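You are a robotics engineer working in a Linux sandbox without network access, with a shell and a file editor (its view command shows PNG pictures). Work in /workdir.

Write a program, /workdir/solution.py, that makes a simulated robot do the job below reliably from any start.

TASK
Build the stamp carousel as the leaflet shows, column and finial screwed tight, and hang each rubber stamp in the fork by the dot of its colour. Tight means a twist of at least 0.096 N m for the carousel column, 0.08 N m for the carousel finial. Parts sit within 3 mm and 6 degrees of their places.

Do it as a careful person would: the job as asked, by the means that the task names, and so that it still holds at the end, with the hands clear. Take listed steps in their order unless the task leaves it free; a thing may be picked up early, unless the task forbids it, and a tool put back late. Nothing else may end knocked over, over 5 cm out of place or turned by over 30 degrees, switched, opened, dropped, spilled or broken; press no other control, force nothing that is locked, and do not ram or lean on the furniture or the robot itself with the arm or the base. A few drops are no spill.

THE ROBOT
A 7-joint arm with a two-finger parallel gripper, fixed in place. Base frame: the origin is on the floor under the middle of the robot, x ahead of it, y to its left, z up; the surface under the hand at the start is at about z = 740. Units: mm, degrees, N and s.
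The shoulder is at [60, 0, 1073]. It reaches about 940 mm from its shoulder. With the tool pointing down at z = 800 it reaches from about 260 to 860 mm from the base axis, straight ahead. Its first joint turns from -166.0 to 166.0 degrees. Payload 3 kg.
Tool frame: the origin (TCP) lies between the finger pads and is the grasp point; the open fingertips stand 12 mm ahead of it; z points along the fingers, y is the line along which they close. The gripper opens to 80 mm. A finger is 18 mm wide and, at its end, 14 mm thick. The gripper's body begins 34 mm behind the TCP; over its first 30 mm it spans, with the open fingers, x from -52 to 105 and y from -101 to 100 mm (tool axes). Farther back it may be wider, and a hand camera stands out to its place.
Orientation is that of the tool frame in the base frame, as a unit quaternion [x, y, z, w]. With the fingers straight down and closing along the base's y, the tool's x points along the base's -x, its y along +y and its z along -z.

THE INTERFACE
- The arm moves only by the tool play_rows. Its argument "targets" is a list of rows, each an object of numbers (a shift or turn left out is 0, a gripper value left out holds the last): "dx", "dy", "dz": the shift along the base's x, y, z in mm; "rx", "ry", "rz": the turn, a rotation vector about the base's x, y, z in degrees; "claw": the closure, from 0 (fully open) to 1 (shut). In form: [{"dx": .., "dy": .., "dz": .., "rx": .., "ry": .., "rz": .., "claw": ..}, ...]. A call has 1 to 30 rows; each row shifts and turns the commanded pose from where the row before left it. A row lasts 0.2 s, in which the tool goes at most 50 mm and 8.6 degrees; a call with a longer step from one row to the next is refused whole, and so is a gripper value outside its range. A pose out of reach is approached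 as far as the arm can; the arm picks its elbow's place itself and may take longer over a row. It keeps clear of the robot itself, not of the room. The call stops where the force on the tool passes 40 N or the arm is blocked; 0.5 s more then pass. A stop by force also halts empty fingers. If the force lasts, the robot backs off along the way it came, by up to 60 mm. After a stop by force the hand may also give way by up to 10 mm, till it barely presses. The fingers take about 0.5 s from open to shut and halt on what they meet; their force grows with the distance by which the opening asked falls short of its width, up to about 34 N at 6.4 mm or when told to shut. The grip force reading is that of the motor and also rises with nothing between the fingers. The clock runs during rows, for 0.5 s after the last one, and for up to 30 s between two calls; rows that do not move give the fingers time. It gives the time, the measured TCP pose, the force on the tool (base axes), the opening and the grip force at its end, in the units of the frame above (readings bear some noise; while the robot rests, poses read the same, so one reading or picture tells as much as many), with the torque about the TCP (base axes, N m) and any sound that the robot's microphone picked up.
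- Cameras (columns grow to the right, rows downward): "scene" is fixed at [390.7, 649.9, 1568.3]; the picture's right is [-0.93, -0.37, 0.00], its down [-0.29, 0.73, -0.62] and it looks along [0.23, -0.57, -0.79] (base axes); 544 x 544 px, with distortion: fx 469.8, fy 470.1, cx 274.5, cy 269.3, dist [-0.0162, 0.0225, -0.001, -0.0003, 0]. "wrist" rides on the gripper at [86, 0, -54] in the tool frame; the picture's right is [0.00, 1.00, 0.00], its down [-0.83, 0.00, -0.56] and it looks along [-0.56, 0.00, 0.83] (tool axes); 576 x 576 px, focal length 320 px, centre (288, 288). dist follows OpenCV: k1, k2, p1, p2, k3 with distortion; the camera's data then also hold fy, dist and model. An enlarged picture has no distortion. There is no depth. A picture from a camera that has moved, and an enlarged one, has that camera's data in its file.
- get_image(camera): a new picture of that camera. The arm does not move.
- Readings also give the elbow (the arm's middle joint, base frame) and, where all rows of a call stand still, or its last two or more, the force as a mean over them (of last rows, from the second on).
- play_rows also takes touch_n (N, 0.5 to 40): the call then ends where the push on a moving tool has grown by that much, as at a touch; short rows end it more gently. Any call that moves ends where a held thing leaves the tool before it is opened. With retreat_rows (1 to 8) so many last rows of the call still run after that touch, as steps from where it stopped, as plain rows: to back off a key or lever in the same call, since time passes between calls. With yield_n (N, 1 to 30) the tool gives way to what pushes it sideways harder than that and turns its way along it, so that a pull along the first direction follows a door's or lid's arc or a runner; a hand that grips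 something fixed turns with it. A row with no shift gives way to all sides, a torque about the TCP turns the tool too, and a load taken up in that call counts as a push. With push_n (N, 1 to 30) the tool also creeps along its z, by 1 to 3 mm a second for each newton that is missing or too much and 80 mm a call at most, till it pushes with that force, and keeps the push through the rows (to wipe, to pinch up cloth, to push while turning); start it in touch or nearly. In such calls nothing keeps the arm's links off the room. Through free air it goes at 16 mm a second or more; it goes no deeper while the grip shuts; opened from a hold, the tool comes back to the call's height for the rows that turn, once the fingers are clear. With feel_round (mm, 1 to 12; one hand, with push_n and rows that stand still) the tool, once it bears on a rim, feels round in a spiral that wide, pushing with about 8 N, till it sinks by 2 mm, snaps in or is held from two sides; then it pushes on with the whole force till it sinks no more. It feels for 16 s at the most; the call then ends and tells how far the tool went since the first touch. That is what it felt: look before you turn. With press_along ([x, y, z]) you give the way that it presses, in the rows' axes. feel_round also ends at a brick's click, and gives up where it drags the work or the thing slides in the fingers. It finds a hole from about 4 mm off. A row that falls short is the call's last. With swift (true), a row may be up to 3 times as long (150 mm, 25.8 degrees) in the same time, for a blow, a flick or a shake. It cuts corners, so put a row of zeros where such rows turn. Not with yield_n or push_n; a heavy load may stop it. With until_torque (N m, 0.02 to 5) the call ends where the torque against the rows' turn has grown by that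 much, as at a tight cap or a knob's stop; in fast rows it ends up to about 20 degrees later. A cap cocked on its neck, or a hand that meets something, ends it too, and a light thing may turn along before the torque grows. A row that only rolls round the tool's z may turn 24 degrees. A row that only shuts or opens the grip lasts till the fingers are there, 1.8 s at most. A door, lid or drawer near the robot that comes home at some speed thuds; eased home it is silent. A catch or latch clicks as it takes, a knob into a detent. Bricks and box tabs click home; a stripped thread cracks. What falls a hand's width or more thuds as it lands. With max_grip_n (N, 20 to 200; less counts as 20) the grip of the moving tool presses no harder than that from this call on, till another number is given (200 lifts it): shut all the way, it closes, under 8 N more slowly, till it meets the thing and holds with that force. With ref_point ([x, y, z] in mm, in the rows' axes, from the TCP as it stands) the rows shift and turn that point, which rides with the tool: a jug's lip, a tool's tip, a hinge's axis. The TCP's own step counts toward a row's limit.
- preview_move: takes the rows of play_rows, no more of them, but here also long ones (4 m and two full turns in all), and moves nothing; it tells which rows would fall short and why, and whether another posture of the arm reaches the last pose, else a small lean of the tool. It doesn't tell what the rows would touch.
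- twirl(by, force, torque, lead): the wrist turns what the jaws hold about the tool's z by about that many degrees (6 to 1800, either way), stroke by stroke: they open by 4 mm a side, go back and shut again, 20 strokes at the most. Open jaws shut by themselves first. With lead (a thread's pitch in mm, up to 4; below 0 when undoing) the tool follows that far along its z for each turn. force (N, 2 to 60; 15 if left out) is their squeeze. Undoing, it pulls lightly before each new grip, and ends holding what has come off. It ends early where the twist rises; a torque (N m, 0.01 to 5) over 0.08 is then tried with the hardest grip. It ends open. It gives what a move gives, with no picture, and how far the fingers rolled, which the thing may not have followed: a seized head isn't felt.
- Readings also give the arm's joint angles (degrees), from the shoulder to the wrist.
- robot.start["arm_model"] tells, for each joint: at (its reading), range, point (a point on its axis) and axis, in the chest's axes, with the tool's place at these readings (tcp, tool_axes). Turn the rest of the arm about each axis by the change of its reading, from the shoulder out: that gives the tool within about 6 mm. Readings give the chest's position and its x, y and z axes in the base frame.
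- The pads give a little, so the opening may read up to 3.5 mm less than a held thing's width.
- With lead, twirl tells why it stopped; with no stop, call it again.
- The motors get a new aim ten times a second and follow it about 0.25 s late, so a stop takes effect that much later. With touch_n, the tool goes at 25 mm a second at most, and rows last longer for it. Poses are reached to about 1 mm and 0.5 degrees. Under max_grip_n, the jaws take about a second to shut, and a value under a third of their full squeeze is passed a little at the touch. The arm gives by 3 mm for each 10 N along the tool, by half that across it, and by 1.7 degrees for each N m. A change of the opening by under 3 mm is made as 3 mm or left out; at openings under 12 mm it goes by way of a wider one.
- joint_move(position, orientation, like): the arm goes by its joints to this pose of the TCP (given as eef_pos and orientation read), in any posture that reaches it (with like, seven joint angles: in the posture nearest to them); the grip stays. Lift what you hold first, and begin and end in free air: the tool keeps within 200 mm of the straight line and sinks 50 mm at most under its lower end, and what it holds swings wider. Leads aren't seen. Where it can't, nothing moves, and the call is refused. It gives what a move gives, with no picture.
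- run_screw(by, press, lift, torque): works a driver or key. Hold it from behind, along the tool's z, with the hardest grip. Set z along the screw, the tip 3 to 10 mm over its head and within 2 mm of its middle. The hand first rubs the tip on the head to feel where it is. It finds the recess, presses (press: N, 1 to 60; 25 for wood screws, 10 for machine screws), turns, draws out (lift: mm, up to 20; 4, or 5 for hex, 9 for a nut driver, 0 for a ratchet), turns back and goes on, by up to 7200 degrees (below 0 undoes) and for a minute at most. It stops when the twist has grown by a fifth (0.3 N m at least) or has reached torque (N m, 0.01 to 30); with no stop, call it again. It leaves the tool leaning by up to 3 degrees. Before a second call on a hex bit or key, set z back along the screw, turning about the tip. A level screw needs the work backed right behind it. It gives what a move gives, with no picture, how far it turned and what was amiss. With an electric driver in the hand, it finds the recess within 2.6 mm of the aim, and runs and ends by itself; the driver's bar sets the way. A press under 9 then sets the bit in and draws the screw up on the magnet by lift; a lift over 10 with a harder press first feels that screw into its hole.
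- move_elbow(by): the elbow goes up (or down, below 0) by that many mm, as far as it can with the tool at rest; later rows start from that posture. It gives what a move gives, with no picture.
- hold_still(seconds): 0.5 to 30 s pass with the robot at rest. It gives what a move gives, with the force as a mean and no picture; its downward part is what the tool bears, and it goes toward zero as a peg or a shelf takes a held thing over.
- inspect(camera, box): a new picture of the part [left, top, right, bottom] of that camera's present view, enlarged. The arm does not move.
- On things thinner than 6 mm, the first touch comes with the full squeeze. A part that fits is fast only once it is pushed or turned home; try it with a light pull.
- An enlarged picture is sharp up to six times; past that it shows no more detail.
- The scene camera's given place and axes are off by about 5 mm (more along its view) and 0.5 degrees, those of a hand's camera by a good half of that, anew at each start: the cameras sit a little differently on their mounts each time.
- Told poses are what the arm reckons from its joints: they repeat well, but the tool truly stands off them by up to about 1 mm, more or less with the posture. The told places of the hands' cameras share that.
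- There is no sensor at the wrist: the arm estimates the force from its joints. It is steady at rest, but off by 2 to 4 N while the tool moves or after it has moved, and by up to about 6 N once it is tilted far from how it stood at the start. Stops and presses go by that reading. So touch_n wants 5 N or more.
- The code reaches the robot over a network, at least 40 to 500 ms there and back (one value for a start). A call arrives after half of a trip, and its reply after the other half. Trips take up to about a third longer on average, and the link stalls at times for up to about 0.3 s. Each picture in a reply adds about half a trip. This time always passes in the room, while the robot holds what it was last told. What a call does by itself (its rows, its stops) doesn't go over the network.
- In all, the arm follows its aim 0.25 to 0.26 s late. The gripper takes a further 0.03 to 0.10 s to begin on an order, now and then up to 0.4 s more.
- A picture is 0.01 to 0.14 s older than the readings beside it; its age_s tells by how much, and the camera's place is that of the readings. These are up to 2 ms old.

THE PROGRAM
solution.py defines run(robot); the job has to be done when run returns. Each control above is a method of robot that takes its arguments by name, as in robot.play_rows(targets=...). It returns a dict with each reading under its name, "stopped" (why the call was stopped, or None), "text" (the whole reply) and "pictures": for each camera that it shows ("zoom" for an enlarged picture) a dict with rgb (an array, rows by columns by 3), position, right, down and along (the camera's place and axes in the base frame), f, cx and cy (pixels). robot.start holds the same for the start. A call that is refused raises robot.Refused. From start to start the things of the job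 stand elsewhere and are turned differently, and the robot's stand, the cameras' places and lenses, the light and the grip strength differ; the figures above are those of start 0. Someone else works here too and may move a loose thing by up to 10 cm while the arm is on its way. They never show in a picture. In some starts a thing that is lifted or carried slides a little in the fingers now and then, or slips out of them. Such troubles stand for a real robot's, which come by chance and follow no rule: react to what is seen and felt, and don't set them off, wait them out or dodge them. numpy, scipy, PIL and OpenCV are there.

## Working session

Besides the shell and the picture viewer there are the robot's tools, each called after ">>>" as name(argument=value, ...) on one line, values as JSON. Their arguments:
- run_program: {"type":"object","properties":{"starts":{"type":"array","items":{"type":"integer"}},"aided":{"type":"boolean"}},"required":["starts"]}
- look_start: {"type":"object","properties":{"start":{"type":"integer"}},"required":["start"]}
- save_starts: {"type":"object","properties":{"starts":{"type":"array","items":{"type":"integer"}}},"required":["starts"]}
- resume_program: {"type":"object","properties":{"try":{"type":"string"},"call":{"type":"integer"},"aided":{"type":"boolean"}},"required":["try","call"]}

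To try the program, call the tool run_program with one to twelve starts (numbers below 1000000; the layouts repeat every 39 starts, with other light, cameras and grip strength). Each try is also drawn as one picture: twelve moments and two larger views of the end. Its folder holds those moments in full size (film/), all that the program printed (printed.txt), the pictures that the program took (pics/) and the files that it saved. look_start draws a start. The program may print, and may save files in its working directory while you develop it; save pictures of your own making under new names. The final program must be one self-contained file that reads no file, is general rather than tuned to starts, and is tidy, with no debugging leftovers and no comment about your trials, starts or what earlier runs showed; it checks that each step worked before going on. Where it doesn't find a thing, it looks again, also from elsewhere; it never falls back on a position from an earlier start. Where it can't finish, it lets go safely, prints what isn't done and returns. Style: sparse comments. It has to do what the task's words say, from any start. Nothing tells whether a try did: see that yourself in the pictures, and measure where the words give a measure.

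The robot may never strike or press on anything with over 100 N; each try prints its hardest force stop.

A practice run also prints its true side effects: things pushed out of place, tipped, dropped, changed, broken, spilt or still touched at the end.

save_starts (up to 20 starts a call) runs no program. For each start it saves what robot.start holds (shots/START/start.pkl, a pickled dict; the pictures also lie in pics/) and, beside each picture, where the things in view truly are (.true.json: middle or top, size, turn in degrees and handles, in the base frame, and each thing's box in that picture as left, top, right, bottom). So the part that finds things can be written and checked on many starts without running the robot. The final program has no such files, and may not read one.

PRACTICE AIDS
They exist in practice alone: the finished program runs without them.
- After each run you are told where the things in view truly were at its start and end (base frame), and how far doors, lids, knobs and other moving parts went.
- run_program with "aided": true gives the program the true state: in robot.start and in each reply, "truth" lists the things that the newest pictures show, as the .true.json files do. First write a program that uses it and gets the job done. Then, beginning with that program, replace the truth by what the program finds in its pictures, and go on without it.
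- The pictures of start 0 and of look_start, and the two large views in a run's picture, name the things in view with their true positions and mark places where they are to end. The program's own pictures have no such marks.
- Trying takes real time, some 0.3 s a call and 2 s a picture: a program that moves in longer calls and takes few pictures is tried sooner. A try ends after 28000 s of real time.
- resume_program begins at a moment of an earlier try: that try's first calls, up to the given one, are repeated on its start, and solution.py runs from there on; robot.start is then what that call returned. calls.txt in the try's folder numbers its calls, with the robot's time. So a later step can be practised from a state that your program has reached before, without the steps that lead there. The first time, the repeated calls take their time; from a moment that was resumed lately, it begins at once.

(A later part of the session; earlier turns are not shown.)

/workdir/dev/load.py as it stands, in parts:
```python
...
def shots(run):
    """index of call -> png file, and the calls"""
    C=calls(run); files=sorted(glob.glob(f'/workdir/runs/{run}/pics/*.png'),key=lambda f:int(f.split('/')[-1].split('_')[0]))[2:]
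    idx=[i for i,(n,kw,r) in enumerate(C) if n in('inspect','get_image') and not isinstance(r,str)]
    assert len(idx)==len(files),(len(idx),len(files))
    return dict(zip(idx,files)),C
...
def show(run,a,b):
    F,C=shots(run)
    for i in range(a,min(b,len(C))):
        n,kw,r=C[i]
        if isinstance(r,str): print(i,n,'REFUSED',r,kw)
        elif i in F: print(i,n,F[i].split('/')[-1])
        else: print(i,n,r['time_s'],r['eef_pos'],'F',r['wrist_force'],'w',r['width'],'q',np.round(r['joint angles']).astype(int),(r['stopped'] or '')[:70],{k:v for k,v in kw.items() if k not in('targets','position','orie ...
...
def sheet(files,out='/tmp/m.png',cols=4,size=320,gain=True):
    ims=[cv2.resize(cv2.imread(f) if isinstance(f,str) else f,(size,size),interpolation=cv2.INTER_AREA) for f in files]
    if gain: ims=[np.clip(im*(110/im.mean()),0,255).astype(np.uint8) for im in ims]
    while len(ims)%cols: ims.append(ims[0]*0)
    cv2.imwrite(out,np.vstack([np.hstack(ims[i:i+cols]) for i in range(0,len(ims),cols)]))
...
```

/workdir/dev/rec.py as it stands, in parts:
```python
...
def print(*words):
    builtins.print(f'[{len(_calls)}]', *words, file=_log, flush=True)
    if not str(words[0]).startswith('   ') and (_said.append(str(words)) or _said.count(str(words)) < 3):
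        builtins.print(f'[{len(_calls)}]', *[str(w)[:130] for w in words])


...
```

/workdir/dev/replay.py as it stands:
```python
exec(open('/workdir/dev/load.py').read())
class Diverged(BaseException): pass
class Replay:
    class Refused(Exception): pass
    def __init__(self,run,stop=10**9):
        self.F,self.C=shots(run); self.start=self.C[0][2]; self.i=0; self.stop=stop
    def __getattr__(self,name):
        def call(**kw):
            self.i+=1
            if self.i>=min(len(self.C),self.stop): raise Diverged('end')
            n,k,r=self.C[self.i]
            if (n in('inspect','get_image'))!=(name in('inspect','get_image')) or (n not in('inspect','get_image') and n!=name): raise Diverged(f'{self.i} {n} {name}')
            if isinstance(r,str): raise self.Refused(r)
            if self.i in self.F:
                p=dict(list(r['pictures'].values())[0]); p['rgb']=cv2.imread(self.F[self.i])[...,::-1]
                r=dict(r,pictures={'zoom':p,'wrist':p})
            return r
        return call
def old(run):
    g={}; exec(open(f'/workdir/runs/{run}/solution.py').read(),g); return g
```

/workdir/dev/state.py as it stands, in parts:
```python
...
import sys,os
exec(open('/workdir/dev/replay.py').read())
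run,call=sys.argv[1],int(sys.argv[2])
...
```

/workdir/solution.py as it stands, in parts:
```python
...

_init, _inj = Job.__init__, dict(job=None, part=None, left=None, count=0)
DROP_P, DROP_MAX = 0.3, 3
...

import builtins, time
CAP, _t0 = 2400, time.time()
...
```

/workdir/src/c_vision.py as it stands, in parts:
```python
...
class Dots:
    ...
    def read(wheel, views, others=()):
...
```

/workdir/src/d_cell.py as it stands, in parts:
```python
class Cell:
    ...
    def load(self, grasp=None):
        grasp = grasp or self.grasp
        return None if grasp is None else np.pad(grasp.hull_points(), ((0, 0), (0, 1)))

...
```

>>> run_program(starts=[37,38,7,6,11,12], aided=true)

```text
start 37: the program ran to its end; ended at 3638 s after 2402 calls; force stops 0; side effects: none; picture: runs/020_start37/film.png
truly, at the start (base frame, mm): carousel wheel middle [207.0, 836.0, 755.0], turned -48.0 degrees; brass collar middle [211.0, 545.0, 744.0], turned -122.0 degrees; red rubber stamp middle [560.0, 411.0, 776.0], turned -135.0 degrees; orange rubber stamp middle [585.0, 612.0, 776.0], turned -72.0 degrees; yellow rubber stamp middle [308.0, 498.0, 776.0], turned -142.0 degrees; green rubber stamp middle [500.0, 571.0, 776.0], turned 66.0 degrees; blue rubber stamp middle [404.0, 447.0, 776.0], turned 142.0 degrees; purple rubber stamp middle [558.0, 485.0, 776.0], turned -27.0 degrees; pink rubber stamp middle [394.0, 272.0, 776.0], turned 102.0 degrees; brown rubber stamp middle [635.0, 317.0, 776.0], turned -31.0 degrees; black rubber stamp middle [628.0, 463.0, 776.0], turned -72.0 degrees; white rubber stamp middle [413.0, 337.0, 776.0], turned -67.0 degrees; carousel column middle [105.0, 651.0, 757.0], turned -176.0 degrees;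 carousel finial middle [32.0, 684.0, 755.0], turned 40.0 degrees; carousel foot middle [360.0, 644.0, 761.0], turned -45.0 degrees
truly, at the end (base frame, mm): carousel wheel middle [361.0, 644.0, 883.0], turned -149.0 degrees; green rubber stamp middle [500.0, 571.0, 776.0], turned 66.0 degrees; blue rubber stamp middle [494.0, 359.0, 756.0], turned 40.0 degrees; purple rubber stamp middle [404.0, 574.0, 861.0], turned 31.0 degrees; pink rubber stamp middle [436.0, 612.0, 861.0], turned 67.0 degrees; carousel foot middle [360.0, 643.0, 761.0], turned -45.0 degrees; carousel leaflet middle [649.0, 787.0, 873.0], turned -35.0 degrees
[65] DROP column [283. 657. 960.] r 79
[66] Trying again: the column slipped out of the fingers
[205] DROP wheel [195. 746. 964.] r 195
[206] Trying again: the wheel slipped out of the fingers
[242] DROP wheel [187. 749. 959.] r 203
[243] Trying again: the wheel slipped out of the fingers
[468] SKEW white stamp 3 0.0
[536] Trying again: the orange fork is turned away
[784] SKEW pink stamp -15 4.0
[875] SOUND heard thud
[875] Trying again: the blue stamp slipped out of the fingers
[1175] Trying again: the blue stamp slipped out of the fingers
[2401] CAPPED
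[2401] cpu 217 calls 2401

start 38: the program ran to its end; ended at 4157 s after 2402 calls; force stops 0; side effects: none; picture: runs/020_start38/film.png
truly, at the start (base frame, mm): carousel wheel middle [313.0, 783.0, 755.0], turned -58.0 degrees; brass collar middle [494.0, 716.0, 744.0], turned 147.0 degrees; red rubber stamp middle [705.0, 259.0, 776.0], turned -67.0 degrees; orange rubber stamp middle [689.0, 497.0, 776.0], turned -15.0 degrees; yellow rubber stamp middle [621.0, 470.0, 776.0], turned 106.0 degrees; green rubber stamp middle [577.0, 269.0, 776.0], turned -42.0 degrees; blue rubber stamp middle [679.0, 401.0, 776.0], turned 103.0 degrees; purple rubber stamp middle [625.0, 311.0, 776.0], turned -79.0 degrees; pink rubber stamp middle [527.0, 112.0, 776.0], turned 4.0 degrees; brown rubber stamp middle [662.0, 175.0, 776.0], turned -26.0 degrees; black rubber stamp middle [766.0, 350.0, 776.0], turned 24.0 degrees; white rubber stamp middle [438.0, 232.0, 776.0], turned -152.0 degrees; carousel column middle [358.0, 412.0, 757.0], turned 55.0 degrees; carousel finial middle [200.0, 538.0, 755.0], turned 147.0 degrees; carousel foot middle [502.0, 502.0, 761.0], turned -45.0 degrees
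truly, at the end (base frame, mm): carousel wheel middle [451.0, 429.0, 883.0], turned 21.0 degrees; brass collar middle [451.0, 430.0, 903.0], turned -49.0 degrees; red rubber stamp middle [388.0, 643.0, 751.0], turned -59.0 degrees; orange rubber stamp middle [519.0, 385.0, 861.0], turned 58.0 degrees; yellow rubber stamp middle [532.0, 434.0, 861.0], turned 95.0 degrees; green rubber stamp middle [515.0, 482.0, 861.0], turned 126.0 degrees; blue rubber stamp middle [472.0, 510.0, 861.0], turned 164.0 degrees; purple rubber stamp middle [421.0, 507.0, 861.0], turned -159.0 degrees; pink rubber stamp middle [382.0, 474.0, 861.0], turned -124.0 degrees; brown rubber stamp middle [370.0, 425.0, 861.0], turned -88.0 degrees; black rubber stamp middle [387.0, 379.0, 861.0], turned -51.0 degrees; white rubber stamp middle [429.0, 348.0, 861.0], turned -11.0 degrees; carousel column middle [451.0, 429.0, 843.0], turned -2.0 degrees; carousel finial middle [451.0, 429.0, 923.0], turned 143.0 degrees; carousel foot middle [451.0, 429.0, 761.0], turned -37.0 degrees; carousel leaflet middle [761.0, 669.0, 873.0], turned -37.0 degrees
[217] DROP collar [434. 729. 861.] r 236
[218] Trying again: the collar slipped out of the fingers
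[504] DROP orange stamp [689. 497. 876.] r 189
[505] Trying again: the orange stamp slipped out of the fingers
[568] Trying again: the fingers did not close on the orange stamp
[630] Trying again: the orange stamp slipped out of the fingers
[788] DROP orange stamp [288. 441. 900.] r 169
[1188] Trying again: the orange stamp cannot be got at
[1332] SKEW orange stamp 45 1.5
[1484] SKEW brown stamp 45 0.0
[1554] SKEW pink stamp 30 0.0
[1820] Trying again: a move was cut short: it fell short
[1920] SKEW black stamp 8 1.5
[1994] SKEW pink stamp 8 0.0
[2019] SKEW pink stamp -30 4.0
[2053] Trying again: the purple stamp is not in its fork
[2278] Trying again: the red stamp is not in its fork
[2394] Trying again: the red stamp slipped out of the fingers
[2401] CAPPED
[2401] cpu 215 calls 2401

start 7: the program ran to its end; ended at 1062 s after 601 calls; force stops 0; side effects: none; picture: runs/020_start7/film.png
truly, at the start (base frame, mm): carousel wheel middle [651.0, 523.0, 755.0], turned -82.0 degrees; brass collar middle [453.0, 89.0, 744.0], turned -113.0 degrees; red rubber stamp middle [512.0, -112.0, 776.0], turned -139.0 degrees; orange rubber stamp middle [615.0, -93.0, 776.0], turned -85.0 degrees; yellow rubber stamp middle [465.0, 16.0, 776.0], turned -123.0 degrees; green rubber stamp middle [563.0, -67.0, 776.0], turned 91.0 degrees; blue rubber stamp middle [642.0, -11.0, 776.0], turned -168.0 degrees; purple rubber stamp middle [733.0, 57.0, 776.0], turned -31.0 degrees; pink rubber stamp middle [415.0, -175.0, 776.0], turned 106.0 degrees; brown rubber stamp middle [681.0, -216.0, 776.0], turned 97.0 degrees; black rubber stamp middle [692.0, -157.0, 776.0], turned -169.0 degrees; white rubber stamp middle [534.0, 6.0, 776.0], turned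 -163.0 degrees; carousel column middle [459.0, 294.0, 757.0], turned 25.0 degrees; carousel finial middle [320.0, 330.0, 755.0], turned -148.0 degrees; carousel foot middle [610.0, 200.0, 761.0], turned -90.0 degrees
truly, at the end (base frame, mm): carousel wheel middle [643.0, 234.0, 841.0], turned -20.0 degrees; brass collar middle [453.0, 89.0, 744.0], turned -113.0 degrees; red rubber stamp middle [512.0, -112.0, 776.0], turned -139.0 degrees; orange rubber stamp middle [615.0, -93.0, 776.0], turned -85.0 degrees; yellow rubber stamp middle [465.0, 16.0, 776.0], turned -123.0 degrees; green rubber stamp middle [563.0, -67.0, 776.0], turned 91.0 degrees; blue rubber stamp middle [642.0, -11.0, 776.0], turned -168.0 degrees; purple rubber stamp middle [733.0, 57.0, 776.0], turned -31.0 degrees; pink rubber stamp middle [415.0, -175.0, 776.0], turned 106.0 degrees; brown rubber stamp middle [681.0, -216.0, 776.0], turned 97.0 degrees; black rubber stamp middle [692.0, -157.0, 776.0], turned -169.0 degrees; white rubber stamp middle [534.0, 6.0, 776.0], turned -163.0 degrees; carousel column middle [609.0, 199.0, 844.0], turned 3.0 degrees; carousel finial middle [320.0, 330.0, 755.0], turned -148.0 degrees; carousel foot middle [609.0, 199.0, 761.0], turned -90.0 degrees
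[183] DROP wheel [615. 206. 967.] r 9
[184] Trying again: the wheel slipped out of the fingers
[293] Trying again: the stand is not to be seen
[344] Trying again: the stand is not to be seen
[600] Not done: black stamp, blue stamp, brown stamp, collar, finial, green stamp, orange stamp, pink stamp, purple stamp, red stamp, wh
[601] V col 844/317 whe 841/337 col 744/275 fin 755/0
[601] V r 345.9..654.6 z 776..776 yaw -162..164 tilt 0 forks 9.0 9.1 8.7 9.0 8.7 9.0 8.4 9.6 9.3 8.9
[601] cpu 71 calls 601

start 6: the program ran to its end; ended at 2366 s after 1310 calls; force stops 0; side effects: none; picture: runs/020_start6/film.png
truly, at the start (base frame, mm): carousel wheel middle [771.0, 468.0, 755.0], turned 33.0 degrees; brass collar middle [527.0, 123.0, 744.0], turned 59.0 degrees; red rubber stamp middle [619.0, -152.0, 776.0], turned -132.0 degrees; orange rubber stamp middle [855.0, -8.0, 776.0], turned 35.0 degrees; yellow rubber stamp middle [635.0, 39.0, 776.0], turned 100.0 degrees; green rubber stamp middle [578.0, -14.0, 776.0], turned -102.0 degrees; blue rubber stamp middle [818.0, 81.0, 776.0], turned 102.0 degrees; purple rubber stamp middle [784.0, -107.0, 776.0], turned -78.0 degrees; pink rubber stamp middle [507.0, -184.0, 776.0], turned 73.0 degrees; brown rubber stamp middle [622.0, -260.0, 776.0], turned 74.0 degrees; black rubber stamp middle [688.0, -170.0, 776.0], turned -92.0 degrees; white rubber stamp middle [483.0, 26.0, 776.0], turned -17.0 degrees; carousel column middle [569.0, 253.0, 757.0], turned 4.0 degrees; carousel finial middle [580.0, 490.0, 755.0], turned -21.0 degrees; carousel foot middle [710.0, 150.0, 761.0], turned -90.0 degrees
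truly, at the end (base frame, mm): carousel wheel middle [710.0, 151.0, 883.0], turned -153.0 degrees; brass collar middle [710.0, 151.0, 903.0], turned 51.0 degrees; red rubber stamp middle [674.0, 224.0, 861.0], turned -153.0 degrees; orange rubber stamp middle [637.0, 190.0, 861.0], turned -117.0 degrees; yellow rubber stamp middle [629.0, 140.0, 861.0], turned -82.0 degrees; green rubber stamp middle [652.0, 94.0, 861.0], turned -46.0 degrees; blue rubber stamp middle [697.0, 70.0, 861.0], turned -9.0 degrees; purple rubber stamp middle [747.0, 79.0, 861.0], turned 26.0 degrees; pink rubber stamp middle [783.0, 114.0, 861.0], turned 63.0 degrees; brown rubber stamp middle [791.0, 164.0, 861.0], turned 98.0 degrees; black rubber stamp middle [769.0, 209.0, 861.0], turned 135.0 degrees; white rubber stamp middle [724.0, 233.0, 861.0], turned 170.0 degrees; carousel column middle [709.0, 151.0, 843.0], turned -58.0 degrees; carousel finial middle [709.0, 151.0, 923.0], turned -6.0 degrees; carousel foot middle [709.0, 151.0, 761.0], turned -101.0 degrees
[299] Trying again: the fingers did not close on the collar
[382] DROP collar [673. 225. 948.] r 65
[383] Trying again: the collar slipped out of the fingers
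[586] DROP orange stamp [855.  -7. 900.] r 342
[587] Trying again: the orange stamp slipped out of the fingers
[634] DROP orange stamp [591. 137. 902.] r 179
[635] Trying again: the orange stamp slipped out of the fingers
[773] SKEW white stamp -45 0.0
[1048] Trying again: the black fork cannot be looked at
[1058] Trying again: the black fork cannot be looked at
[1308] The carousel is built and all stamps hang.
[1309] V col 843/0 whe 883/1 col 903/1 fin 923/0
[1309] V r 80.6..83.5 z 861..861 yaw -2..1 tilt 0 forks 6.5 5.5 9.5 8.5 7.5 4.5 3.5 2.5 1.5 0.5
[1309] cpu 91 calls 1309

start 11: the program ran to its end; ended at 143 s after 79 calls; force stops 0; side effects: none; picture: runs/020_start11/film.png
truly, at the start (base frame, mm): carousel wheel middle [626.0, 460.0, 755.0], turned -177.0 degrees; brass collar middle [444.0, 257.0, 744.0], turned -104.0 degrees; red rubber stamp middle [511.0, -32.0, 776.0], turned -1.0 degrees; orange rubber stamp middle [707.0, 85.0, 776.0], turned -96.0 degrees; yellow rubber stamp middle [559.0, 147.0, 776.0], turned -10.0 degrees; green rubber stamp middle [586.0, -16.0, 776.0], turned -85.0 degrees; blue rubber stamp middle [505.0, 104.0, 776.0], turned -180.0 degrees; purple rubber stamp middle [719.0, -27.0, 776.0], turned 50.0 degrees; pink rubber stamp middle [406.0, -22.0, 776.0], turned 96.0 degrees; brown rubber stamp middle [667.0, -93.0, 776.0], turned 58.0 degrees; black rubber stamp middle [663.0, -214.0, 776.0], turned -21.0 degrees; white rubber stamp middle [645.0, 138.0, 776.0], turned 144.0 degrees; carousel column middle [418.0, 462.0, 757.0], turned 167.0 degrees; carousel finial middle [394.0, 547.0, 755.0], turned -128.0 degrees; carousel foot middle [610.0, 250.0, 761.0], turned -90.0 degrees
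truly, at the end (base frame, mm): carousel wheel middle [626.0, 460.0, 755.0], turned -177.0 degrees; brass collar middle [444.0, 257.0, 744.0], turned -104.0 degrees; red rubber stamp middle [511.0, -32.0, 776.0], turned -1.0 degrees; orange rubber stamp middle [707.0, 85.0, 776.0], turned -96.0 degrees; yellow rubber stamp middle [559.0, 147.0, 776.0], turned -10.0 degrees; green rubber stamp middle [586.0, -16.0, 776.0], turned -85.0 degrees; blue rubber stamp middle [505.0, 104.0, 776.0], turned -180.0 degrees; purple rubber stamp middle [719.0, -27.0, 776.0], turned 50.0 degrees; pink rubber stamp middle [406.0, -22.0, 776.0], turned 96.0 degrees; brown rubber stamp middle [667.0, -93.0, 776.0], turned 58.0 degrees; black rubber stamp middle [663.0, -214.0, 776.0], turned -21.0 degrees; white rubber stamp middle [645.0, 138.0, 776.0], turned 144.0 degrees; carousel column middle [610.0, 250.0, 848.0], turned 12.0 degrees; carousel finial middle [394.0, 547.0, 755.0], turned -128.0 degrees; carousel foot middle [610.0, 250.0, 761.0], turned -90.0 degrees
[66] DROP column [610. 249. 958.] r 2
[67] Trying again: the column slipped out of the fingers
[77] Trying again: the stand cannot be looked at
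[77] Trying again: the stand cannot be looked at
[78] Not done: black stamp, blue stamp, brown stamp, collar, column, finial, green stamp, orange stamp, pink stamp, purple stamp, red s
[79] V col 848/367 whe 755/248 col 744/294 fin 755/0
[79] V r 432.7..807.1 z 776..776 yaw -130..166 tilt 0 forks 3.3 3.0 3.0 3.4 2.7 3.1 2.5 3.2 2.8 2.9
[79] cpu 27 calls 79

start 12: the program ran to its end; ended at 2137 s after 1075 calls; force stops 0; side effects: none; picture: runs/020_start12/film.png
truly, at the start (base frame, mm): carousel wheel middle [676.0, 472.0, 755.0], turned 80.0 degrees; brass collar middle [537.0, 56.0, 744.0], turned 23.0 degrees; red rubber stamp middle [608.0, -195.0, 776.0], turned -72.0 degrees; orange rubber stamp middle [706.0, -159.0, 776.0], turned 119.0 degrees; yellow rubber stamp middle [632.0, 39.0, 776.0], turned 140.0 degrees; green rubber stamp middle [703.0, 43.0, 776.0], turned -56.0 degrees; blue rubber stamp middle [625.0, -32.0, 776.0], turned -178.0 degrees; purple rubber stamp middle [732.0, -70.0, 776.0], turned 147.0 degrees; pink rubber stamp middle [541.0, -200.0, 776.0], turned 144.0 degrees; brown rubber stamp middle [632.0, -325.0, 776.0], turned -85.0 degrees; black rubber stamp middle [752.0, -230.0, 776.0], turned -130.0 degrees; white rubber stamp middle [481.0, -28.0, 776.0], turned -49.0 degrees; carousel column middle [480.0, 193.0, 757.0], turned 145.0 degrees; carousel finial middle [638.0, 278.0, 755.0], turned 139.0 degrees; carousel foot middle [660.0, 150.0, 761.0], turned -90.0 degrees
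truly, at the end (base frame, mm): carousel wheel middle [660.0, 149.0, 883.0], turned -164.0 degrees; brass collar middle [660.0, 149.0, 903.0], turned -129.0 degrees; red rubber stamp middle [638.0, 228.0, 861.0], turned -164.0 degrees; orange rubber stamp middle [596.0, 201.0, 861.0], turned -129.0 degrees; yellow rubber stamp middle [579.0, 153.0, 861.0], turned -93.0 degrees; green rubber stamp middle [592.0, 105.0, 861.0], turned -56.0 degrees; blue rubber stamp middle [633.0, 73.0, 861.0], turned -20.0 degrees; purple rubber stamp middle [683.0, 70.0, 861.0], turned 16.0 degrees; pink rubber stamp middle [725.0, 99.0, 861.0], turned 52.0 degrees; brown rubber stamp middle [743.0, 146.0, 861.0], turned 88.0 degrees; black rubber stamp middle [728.0, 194.0, 861.0], turned 123.0 degrees; white rubber stamp middle [689.0, 226.0, 861.0], turned 160.0 degrees; carousel column middle [660.0, 149.0, 843.0], turned -24.0 degrees; carousel finial middle [660.0, 149.0, 923.0], turned -110.0 degrees; carousel foot middle [660.0, 149.0, 761.0], turned -90.0 degrees
[152] DROP yellow stamp [520. 101. 915.] r 148
[153] Trying again: the yellow stamp slipped out of the fingers
[330] DROP collar [642. 150. 944.] r 18
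[331] Trying again: the collar slipped out of the fingers
[759] DROP pink stamp [632.  73. 891.] r 81
[761] Trying again: the pink stamp slipped out of the fingers
[1010] SKEW white stamp -8 4.0
[1073] The carousel is built and all stamps hang.
[1074] V col 843/0 whe 883/0 col 903/0 fin 923/0
[1074] V r 80.7..83.1 z 861..861 yaw -0..1 tilt 0 forks 6.5 5.5 9.5 8.5 7.5 4.5 3.5 2.5 1.5 0.5
[1074] cpu 68 calls 1074
```

```bash
cd /workdir; tail -22 runs/020_start11/log.txt | cut -c1-200; echo; sed -n '/DROP wheel/,$p' runs/020_start7/log.txt | head -30 | cut -c1-200
```

```text
[57]    refind column 0.89 0.89 [342.82 478.49 753.74] [-0.29  0.    0.14]
[62]    grasp column 0 0.92 [-0.21 -0.21  0.12] [-0.08 -0.24  0.28]
[64]    refused joint_move injected
[66] DROP column [610. 249. 958.] r 2
[67] Trying again: the column slipped out of the fingers
[77]    propped column 0.56 0.81 0.91 [609.14 249.92 771.6 ] [ 0. -0.  1.] 0.0
[77]    propped column 0.54 0.11 0.37 [641.   262.84 759.41] [-0.9  -0.44 -0.  ] 0.81
[77]    propped column 0.52 0.81 0.91 [609.14 249.92 771.6 ] [ 0. -0.  1.] 0.81
[77]    propped column 0.51 0.01 0.0 [691.14 297.72 770.45] [-0.87  0.14  0.47] 0.81
[77]    locate column [609.14 249.92 771.6 ] [ 0. -0.  1.]
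[77] Trying again: the stand cannot be looked at
[77] Trying again: the stand cannot be looked at
[77] Trying again: the stand cannot be looked at
[77] Trying again: the stand cannot be looked at
[77] Trying again: the stand cannot be looked at
[77] Trying again: the stand cannot be looked at
[77] Trying again: the stand cannot be looked at
[78] Not done: black stamp, blue stamp, brown stamp, collar, column, finial, green stamp, orange stamp, pink stamp, purple stamp, red stamp, wheel, white stamp, yellow stamp
[79] V col 848/367 whe 755/248 col 744/294 fin 755/0
[79] V r 432.7..807.1 z 776..776 yaw -130..166 tilt 0 forks 3.3 3.0 3.0 3.4 2.7 3.1 2.5 3.2 2.8 2.9
[79]    radii [479.88 807.14 432.7  558.04 590.7  695.79 569.13 659.62 456.69 594.84] [ 112.46  -40.47  -32.42 -130.12  -12.42   34.9    94.79   20.48  165.93 -103.83]
[79] cpu 27 calls 79

[183] DROP wheel [615. 206. 967.] r 9
[184] Trying again: the wheel slipped out of the fingers
[194]    propped wheel 0.32 -0.11 0.11 [ 571.28 -147.54  782.56] [0.34 0.24 0.91] 0.0
[194]    propped wheel 0.26 -0.12 0 [ 517.86 -114.55  768.79] [ 0.19 -0.35  0.92] 0.0
[194]    propped wheel 0.24 -0.1 0.11 [ 626.74 -152.31  822.05] [0.11 0.6  0.79] 0.0
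[194]    propped wheel 0.23 -0.09 0.14 [ 531.94 -143.53  777.31] [0.2  0.19 0.96] 0.0
[194]    locate wheel None [0. 0. 1.]
[218]    locate wheel None [0. 0. 1.]
[242]    locate wheel None [0. 0. 1.]
[251]    look column 0.38 [608.9  198.48 767.59] [-1.09 -0.97 -0.24] [ 0. -0.  1.]
[260]    look column 0.38 [608.92 198.55 767.27] [-1.08 -0.9  -0.55] [ 0. -0.  1.]
[293]    look column 0.39 [609.06 198.55 767.44] [-0.2  -0.45 -0.39] [ 0. -0.  1.]
[293] Trying again: the stand is not to be seen
[302]    look column 0.39 [608.96 198.53 767.7 ] [-0.29 -0.47 -0.12] [ 0. -0.  1.]
[311]    look column 0.37 [608.74 198.79 767.8 ] [-0.51 -0.21 -0.02] [ 0. -0.  1.]
[344]    look column 0.39 [609.1  198.64 767.3 ] [-0.09 -0.24 -0.52] [ 0. -0.  1.]
[344] Trying again: the stand is not to be seen
[353]    look column 0.39 [609.08 198.59 767.14] [-0.11 -0.3  -0.68] [0. 0. 1.]
[362]    look column 0.38 [609.03 198.57 767.39] [-0.16 -0.32 -0.43] [ 0. -0.  1.]
[395]    look column 0.37 [608.89 198.64 767.56] [-0.4  -0.43 -0.26] [ 0. -0.  1.]
[395] Trying again: the stand is not to be seen
[404]    look column 0.39 [609.39 198.62 767.57] [ 0.1  -0.46 -0.25] [-0. -0.  1.]
[413]    look column 0.39 [609.16 198.58 767.6 ] [-0.13 -0.49 -0.22] [ 0. -0.  1.]
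[446]    look column 0.37 [608.93 198.71 767.54] [-0.24 -0.34 -0.28] [ 0. -0.  1.]
[446] Trying again: the stand is not to be seen
[455]    look column 0.36 [608.82 198.77 767.64] [-0.35 -0.27 -0.19] [ 0. -0.  1.]
[464]    look column 0.38 [609.02 198.72 767.36] [-0.15 -0.33 -0.47] [ 0. -0.  1.]
[497]    look column 0.39 [609.11 198.61 767.47] [-0.24 -0.32 -0.35] [ 0. -0.  1.]
[497] Trying again: the stand is not to be seen
[506]    look column 0.37 [608.79 198.56 767.42] [-0.56 -0.37 -0.41] [ 0. -0.  1.]
```

```bash
cd /workdir; export OMP_NUM_THREADS=1; cat > /tmp/a.py <<'E'
exec(open('/workdir/dev/load.py').read())
F,C=shots('020_start11'); a=[F[i] for i in F if 66<i][:4]
F,C=shots('020_start7'); a+=[F[i] for i in F if 184<i][:4]
sheet(a,cols=4,size=360)
for i in (190,200,600):
    print([ (t['name'],t['centre'],t.get('tilt')) for t in C[i][2].get('truth',[]) if 'wheel' in t['name'] or 'column' in t['name']])
E
python3 /tmp/a.py
```

```text
[('carousel wheel', [643.0, 234.0, 841.0], 67), ('carousel column', [609.0, 199.0, 844.0], 0)]
[('carousel wheel', [643.0, 234.0, 841.0], 67), ('carousel column', [609.0, 199.0, 844.0], 0)]
[('carousel wheel', [643.0, 234.0, 841.0], 67), ('carousel column', [609.0, 199.0, 844.0], 0)]
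```

View /tmp/m.png

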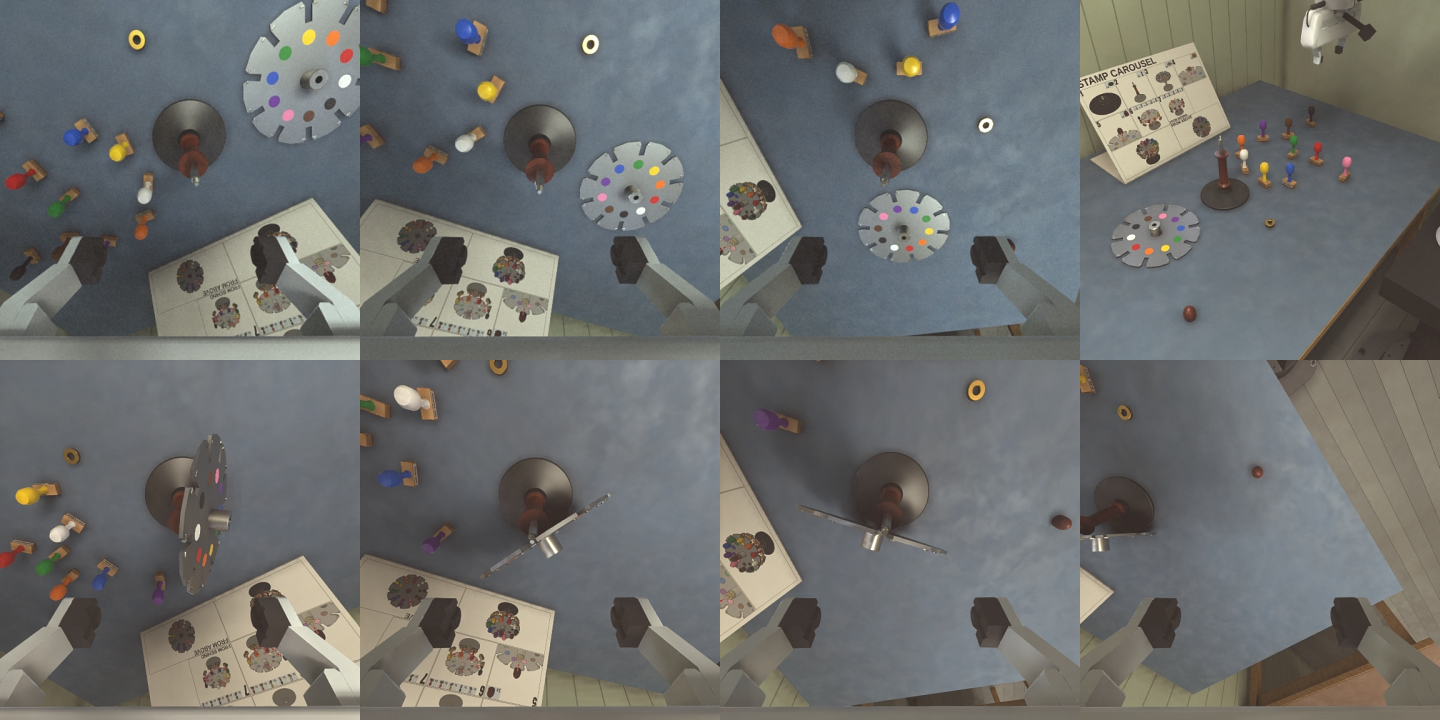

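```bash
cd /workdir; grep -v "label\|grasp\|  wheel" runs/020_start37/log.txt | sed -n '/^\[4[89][0-9]\]/,/^\[6[0-9][0-9]\]/p' | head -12 | cut -c1-170; echo ...; grep -v "label\|grasp\|  wheel\|propped" runs/020_start37/log.txt | sed -n '/^\[875\]/,$p' | head -48 | cut -c1-170
```

```text
[483]    refind red stamp 0.96 0.79 [561.09 410.7  739.9 ] [-0.11 -0.18  0.  ]
[487]    refind red stamp 0.97 0.66 [561.13 410.76 739.9 ] [0.04 0.06 0.  ]
[492]    via [348.33 383.68 739.9 ] 900.5736188433489
[514]    hung red stamp 0.94 0.24 (np.float64(0.11442103947890181), 2.397021407741617) [-1.06  0.02 -2.15]
[514]    == orange stamp at 1139.2
[518]    fetch orange stamp [585.8  612.51 739.9 ] [-0.  0.  1.] Grip(spin=-150, lean=-12, slant=0)
[522]    refind orange stamp 0.96 0.84 [585.59 612.37 739.9 ] [-0.2  -0.14  0.  ]
[526]    refind orange stamp 0.97 0.6 [585.32 612.2  739.9 ] [-0.28 -0.17  0.  ]
[531]    via [379.2  423.02 739.9 ] 903.487652719169
[536] Trying again: the orange fork is turned away
[536]    park orange stamp [239.44 357.42 739.9 ] [0. 0. 1.]
[557]    look wheel 0.98 [360.65 643.76 867.93] [-0.07  0.1  -0.21] [-0.  0.  1.]
...
[875] SOUND heard thud
[875] Trying again: the blue stamp slipped out of the fingers
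[885]    look wheel 0.97 [361.45 643.6  867.91] [ 0.13  0.09 -0.01] [-0.  0.  1.]
[894]    locate blue stamp [428.32 422.1  759.38] [ 0.45 -0.88 -0.14]
[897]    fetch blue stamp [428.32 422.1  759.38] [ 0.45 -0.88 -0.14] None
[897]    relay blue stamp Grip(spin=0, lean=-45, slant=0)
[902]    refind blue stamp 0.9 0.85 [427.88 421.86 759.87] [-0.44 -0.23  0.49]
[906]    refind blue stamp 0.91 0.82 [428.   421.87 760.81] [0.12 0.01 0.94]
[911]    park blue stamp [412.54 332.13 758.9 ] [ 0.77  0.64 -0.  ]
[932]    locate blue stamp [416.5  335.21 759.62] [ 0.76  0.63 -0.15]
[935]    fetch blue stamp [416.5  335.21 759.62] [ 0.76  0.63 -0.15] None
[935]    relay blue stamp Grip(spin=0, lean=-45, slant=0)
[940]    refind blue stamp 0.9 0.83 [415.96 335.06 759.48] [-0.54 -0.15 -0.14]
[944]    refind blue stamp 0.9 0.79 [416.45 334.87 760.7 ] [ 0.49 -0.19  1.22]
[949]    park blue stamp [412.54 332.13 758.9 ] [ 0.77  0.64 -0.  ]
[970]    locate blue stamp [416.23 334.91 760.11] [ 0.75  0.64 -0.15]
[973]    fetch blue stamp [416.23 334.91 760.11] [ 0.75  0.64 -0.15] None
[973]    relay blue stamp Grip(spin=0, lean=-45, slant=0)
[978]    refind blue stamp 0.9 0.83 [416.23 334.69 759.85] [ 0.   -0.21 -0.26]
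[982]    refind blue stamp 0.9 0.8 [416.47 334.7  760.57] [0.24 0.01 0.72]
[987]    park blue stamp [412.54 332.13 758.9 ] [ 0.77  0.64 -0.  ]
[1008]    locate blue stamp [416.21 335.12 759.64] [ 0.76  0.64 -0.15]
[1011]    fetch blue stamp [416.21 335.12 759.64] [ 0.76  0.64 -0.15] None
[1011]    relay blue stamp Grip(spin=0, lean=-45, slant=0)
[1016]    refind blue stamp 0.89 0.83 [415.93 334.94 760.18] [-0.27 -0.19  0.54]
[1020]    refind blue stamp 0.9 0.8 [416.16 334.98 760.81] [0.22 0.05 0.63]
[1025]    park blue stamp [412.54 332.13 758.9 ] [ 0.77  0.64 -0.  ]
[1046]    locate blue stamp [416.14 334.89 759.45] [ 0.76  0.64 -0.15]
[1049]    fetch blue stamp [416.14 334.89 759.45] [ 0.76  0.64 -0.15] None
[1049]    relay blue stamp Grip(spin=0, lean=-45, slant=0)
[1054]    refind blue stamp 0.9 0.84 [415.94 334.5  759.96] [-0.21 -0.39  0.51]
[1058]    refind blue stamp 0.9 0.79 [415.79 334.63 760.51] [-0.14  0.12  0.55]
[1063]    park blue stamp [412.54 332.13 758.9 ] [ 0.77  0.64 -0.  ]
[1084]    locate blue stamp [416.05 335.45 759.49] [ 0.76  0.63 -0.15]
[1087]    fetch blue stamp [416.05 335.45 759.49] [ 0.76  0.63 -0.15] None
[1087]    relay blue stamp Grip(spin=0, lean=-45, slant=0)
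[1092]    refind blue stamp 0.89 0.83 [415.84 335.41 759.98] [-0.2  -0.04  0.49]
[1096]    refind blue stamp 0.9 0.77 [415.94 335.21 760.64] [ 0.1  -0.2   0.67]
[1101]    park blue stamp [412.54 332.13 758.9 ] [0.77 0.64 0.  ]
[1122]    locate blue stamp [415.63 334.5  759.39] [ 0.76  0.64 -0.15]
[1125]    fetch blue stamp [415.63 334.5  759.39] [ 0.76  0.64 -0.15] None
[1125]    relay blue stamp Grip(spin=0, lean=-45, slant=0)
[1130]    refind blue stamp 0.9 0.84 [415.45 333.96 760.15] [-0.18 -0.54  0.76]
[1134]    refind blue stamp 0.9 0.77 [415.58 333.99 760.61] [0.13 0.02 0.46]
[1139]    park blue stamp [412.54 332.13 758.9 ] [ 0.77  0.64 -0.  ]
[1160]    locate blue stamp [416.47 335.93 759.29] [ 0.76  0.63 -0.15]
[1163]    fetch blue stamp [416.47 335.93 759.29] [ 0.76  0.63 -0.15] None
[1163]    relay blue stamp Grip(spin=0, lean=-45, slant=0)
```

```bash
cd /workdir; export OMP_NUM_THREADS=1; grep "^\[5[0-9][0-9]\]" runs/020_start37/log.txt | sed -n 2,22p | cut -c1-170; cat > /tmp/r.py <<'E'
exec(open('/workdir/dev/replay.py').read())
import os,builtins
def replay(run,stop,src=None):
    os.chdir('/tmp'); g={}
    s=open(f'/workdir/runs/{run}/solution.py').read()
    s=s[:s.index('_init, _inj =')] if '_init, _inj =' in s else s[:s.index('import builtins')]
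    exec(s,g); g['print']=lambda *a:None
    return g
E
cat > /tmp/a.py <<'E'
exec(open('/workdir/dev/load.py').read())
show('020_start37',508,540); show('020_start37',906,916)
E
python3 /tmp/a.py | cut -c1-170 | grep -v inspect
```

```text
[500]    wheel 0.93 [ 0.24  0.33 -0.16] [0.14 0.01 0.09] [-0. -0.  1.]
[505]    grasp red stamp 0 0.93 [-0.46  0.37 -0.11] [-0.05 -0.29  0.55]
[514]    wheel 0.93 [-0.21 -0.2   0.39] [0.09 0.14 0.66] [-0. -0.  1.]
[514]    hung red stamp 0.94 0.24 (np.float64(0.11442103947890181), 2.397021407741617) [-1.06  0.02 -2.15]
[514]    == orange stamp at 1139.2
[518]    fetch orange stamp [585.8  612.51 739.9 ] [-0.  0.  1.] Grip(spin=-150, lean=-12, slant=0)
[522]    refind orange stamp 0.96 0.84 [585.59 612.37 739.9 ] [-0.2  -0.14  0.  ]
[522]    label orange stamp 0.27 [ 0.18 -0.31  0.94]
[526]    refind orange stamp 0.97 0.6 [585.32 612.2  739.9 ] [-0.28 -0.17  0.  ]
[531]    grasp orange stamp 0 0.96 [ 0.33  0.18 -0.07] [ 0.45  0.26 -0.13]
[531]    via [379.2  423.02 739.9 ] 903.487652719169
[536]    grasp orange stamp 0 0.95 [-0.14  0.05 -0.23] [-0.04  0.22 -0.17]
[536]    wheel 0.85 [ 0.25 -0.32  0.01] [-0.02 -0.1  -0.03] [-0. -0.  1.]
[536] Trying again: the orange fork is turned away
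[536]    park orange stamp [239.44 357.42 739.9 ] [0. 0. 1.]
[541]    grasp orange stamp 0 0.96 [ 0.31 -0.91 -0.33] [ 0.02 -0.21  0.11]
[557]    look wheel 0.98 [360.65 643.76 867.93] [-0.07  0.1  -0.21] [-0.  0.  1.]
[560]    fetch orange stamp [239.44 357.42 739.9 ] [0. 0. 1.] Grip(spin=0, lean=0, slant=0)
[564]    refind orange stamp 0.96 0.61 [240.12 357.69 739.9 ] [ 0.68  0.27 -0.  ]
[564]    label orange stamp 0.99 [-0.    0.44  0.9 ]
[568]    refind orange stamp 0.97 0.37 [239.52 357.72 739.9 ] [-0.6   0.03  0.  ]
508 play_rows 1132.9 [308.2, 583.1, 890.9] F [0.4, 1.7, -2.3] w 32.6 q [ 68  28  -2 107   1  46  32]  {}
509 play_rows 1134.3 [308.0, 583.1, 910.4] F [-0.8, 0.6, -3.1] w 32.6 q [ 68  26  -1 107   1  48  32]  {}
510 play_rows 1135.7 [308.3, 583.1, 940.9] F [0.3, -0.2, -3.2] w 32.6 q [ 68  23  -1 106   0  52  32]  {}
511 joint_move 1136.9 [278.5, 550.2, 916.2] F [1.0, 0.2, -0.6] w 32.6 q [ 67  19   2 118  -1  43  20]  {}
512 play_rows 1138.1 [278.7, 550.2, 916.1] F [0.8, 0.1, -0.4] w 80.1 q [ 67  19   2 118  -1  44  20]  {}
513 hold_still 1139.2 [278.6, 550.2, 916.1] F [0.9, 0.3, -0.5] w 80.1 q [ 67  19   2 118  -1  44  20]  {'seconds': 0.5}
515 play_rows 1141.2 [252.6, 485.1, 929.9] F [-1.1, 2.5, -3.2] w 80.1 q [ 66   7   2 132  -1  40  20]  {}
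516 joint_move 1143.6 [540.6, 558.8, 970.0] F [-1.3, 0.7, -0.4] w 80.1 q [50 40 -1 74  1 66 -1]  {}
517 hold_still 1144.7 [540.2, 559.0, 970.1] F [-1.3, 0.3, -0.7] w 80.1 q [50 40 -1 75  1 66  0]  {'seconds': 0.5}
518 get_image 565_wrist.png
519 play_rows 1146.1 [540.2, 559.0, 970.1] F [-1.3, 0.3, -0.5] w 40.0 q [50 40 -1 75  1 66  0]  {}
520 joint_move 1151.1 [585.1, 611.7, 871.5] F [-0.6, -1.2, 1.5] w 40.0 q [  48   55    3   66   -4   47 -177]  {}
521 hold_still 1152.2 [585.2, 611.6, 871.7] F [-0.6, -1.3, 1.5] w 40.0 q [  48   55    3   66   -4   47 -177]  {'seconds': 0.5}
523 play_rows 1153.6 [585.2, 611.6, 871.6] F [-0.5, -1.3, 1.6] w 40.0 q [  48   55    3   66   -4   47 -177]  {}
524 play_rows 1157.2 [584.7, 612.1, 801.2] F [-0.2, 0.8, 0.2] w 40.0 q [  47   63    3   63   -5   42 -176]  {'touch_n': 12}
525 hold_still 1158.3 [584.8, 612.2, 801.5] F [-0.2, 0.8, 0.1] w 40.0 q [  47   63    3   64   -5   42 -176]  {'seconds': 0.5}
527 play_rows 1159.5 [584.8, 612.2, 801.5] F [-0.3, 0.6, 0.0] w 22.9 q [  47   63    3   64   -5   42 -176]  {}
528 play_rows 1160.5 [584.6, 612.1, 807.5] F [-0.4, 0.2, -3.4] w 22.9 q [  47   62    4   64   -5   42 -176]  {}
529 play_rows 1162.7 [584.9, 612.2, 877.5] F [-0.3, 0.6, -2.5] w 22.9 q [  48   55    2   66   -3   47 -177]  {}
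530 hold_still 1163.8 [585.0, 612.1, 877.7] F [-0.2, 0.6, -2.3] w 22.9 q [  48   55    2   66   -3   47 -177]  {'seconds': 0.5}
532 play_rows 1165.2 [585.0, 612.1, 899.7] F [-0.2, 0.8, -4.2] w 22.9 q [  48   53    3   66   -3   49 -177]  {}
533 joint_move 1171.0 [379.5, 423.2, 904.1] F [1.7, 1.9, -2.1] w 22.9 q [ 53  10  -1 136  19  29  33]  {}
534 joint_move 1173.5 [349.1, 499.0, 896.2] F [-0.3, -0.8, -1.6] w 22.9 q [ 58  17   1 126  19  31 107]  {}
535 hold_still 1174.6 [349.4, 498.8, 896.3] F [-0.3, -0.8, -1.7] w 22.9 q [ 58  17   1 126  19  31 107]  {'seconds': 0.5}
537 play_rows 1176.3 [349.4, 498.9, 899.7] F [-1.0, -0.1, -3.5] w 22.9 q [ 58  17   1 126  18  32 107]  {}
538 joint_move 1179.6 [239.8, 357.5, 899.7] F [0.5, 2.2, -0.3] w 22.9 q [ 56  -2   7 148   1  46   2]  {}
539 play_rows 1181.2 [240.0, 357.1, 831.3] F [-1.3, 0.3, -1.1] w 22.9 q [ 62   9   2 148   1  35   2]  {}
907 play_rows 1678.7 [456.4, 368.5, 754.9] F [1.0, 0.0, 2.4] w 22.9 q [ 31  37   3 121  72  46  32]  {}
908 play_rows 1679.7 [455.1, 368.2, 759.4] F [3.2, -0.9, -2.1] w 22.9 q [ 31  36   3 121  72  46  32]  {}
909 play_rows 1681.9 [456.1, 368.0, 829.9] F [2.0, -0.8, -1.6] w 22.9 q [ 31  26   2 126  68  48  39]  {}
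910 hold_still 1683.0 [456.1, 368.0, 829.7] F [2.3, -0.9, -1.7] w 22.9 q [ 31  26   2 126  68  48  39]  {'seconds': 0.5}
912 play_rows 1685.9 [455.4, 367.9, 869.2] F [1.2, -0.5, -1.3] w 22.9 q [ 31  20   2 127  65  50  44]  {}
913 joint_move 1688.2 [459.0, 370.8, 870.3] F [-1.7, 1.0, -4.2] w 22.9 q [42 36  0 96  2 85  3]  {}
914 play_rows 1690.0 [459.9, 371.2, 792.3] F [-1.4, 0.6, -1.5] w 22.9 q [42 44  1 94  1 78  3]  {}
915 hold_still 1691.1 [459.8, 371.1, 792.4] F [-1.3, 0.5, -1.9] w 22.9 q [42 44  1 94  1 78  3]  {'seconds': 0.5}
```

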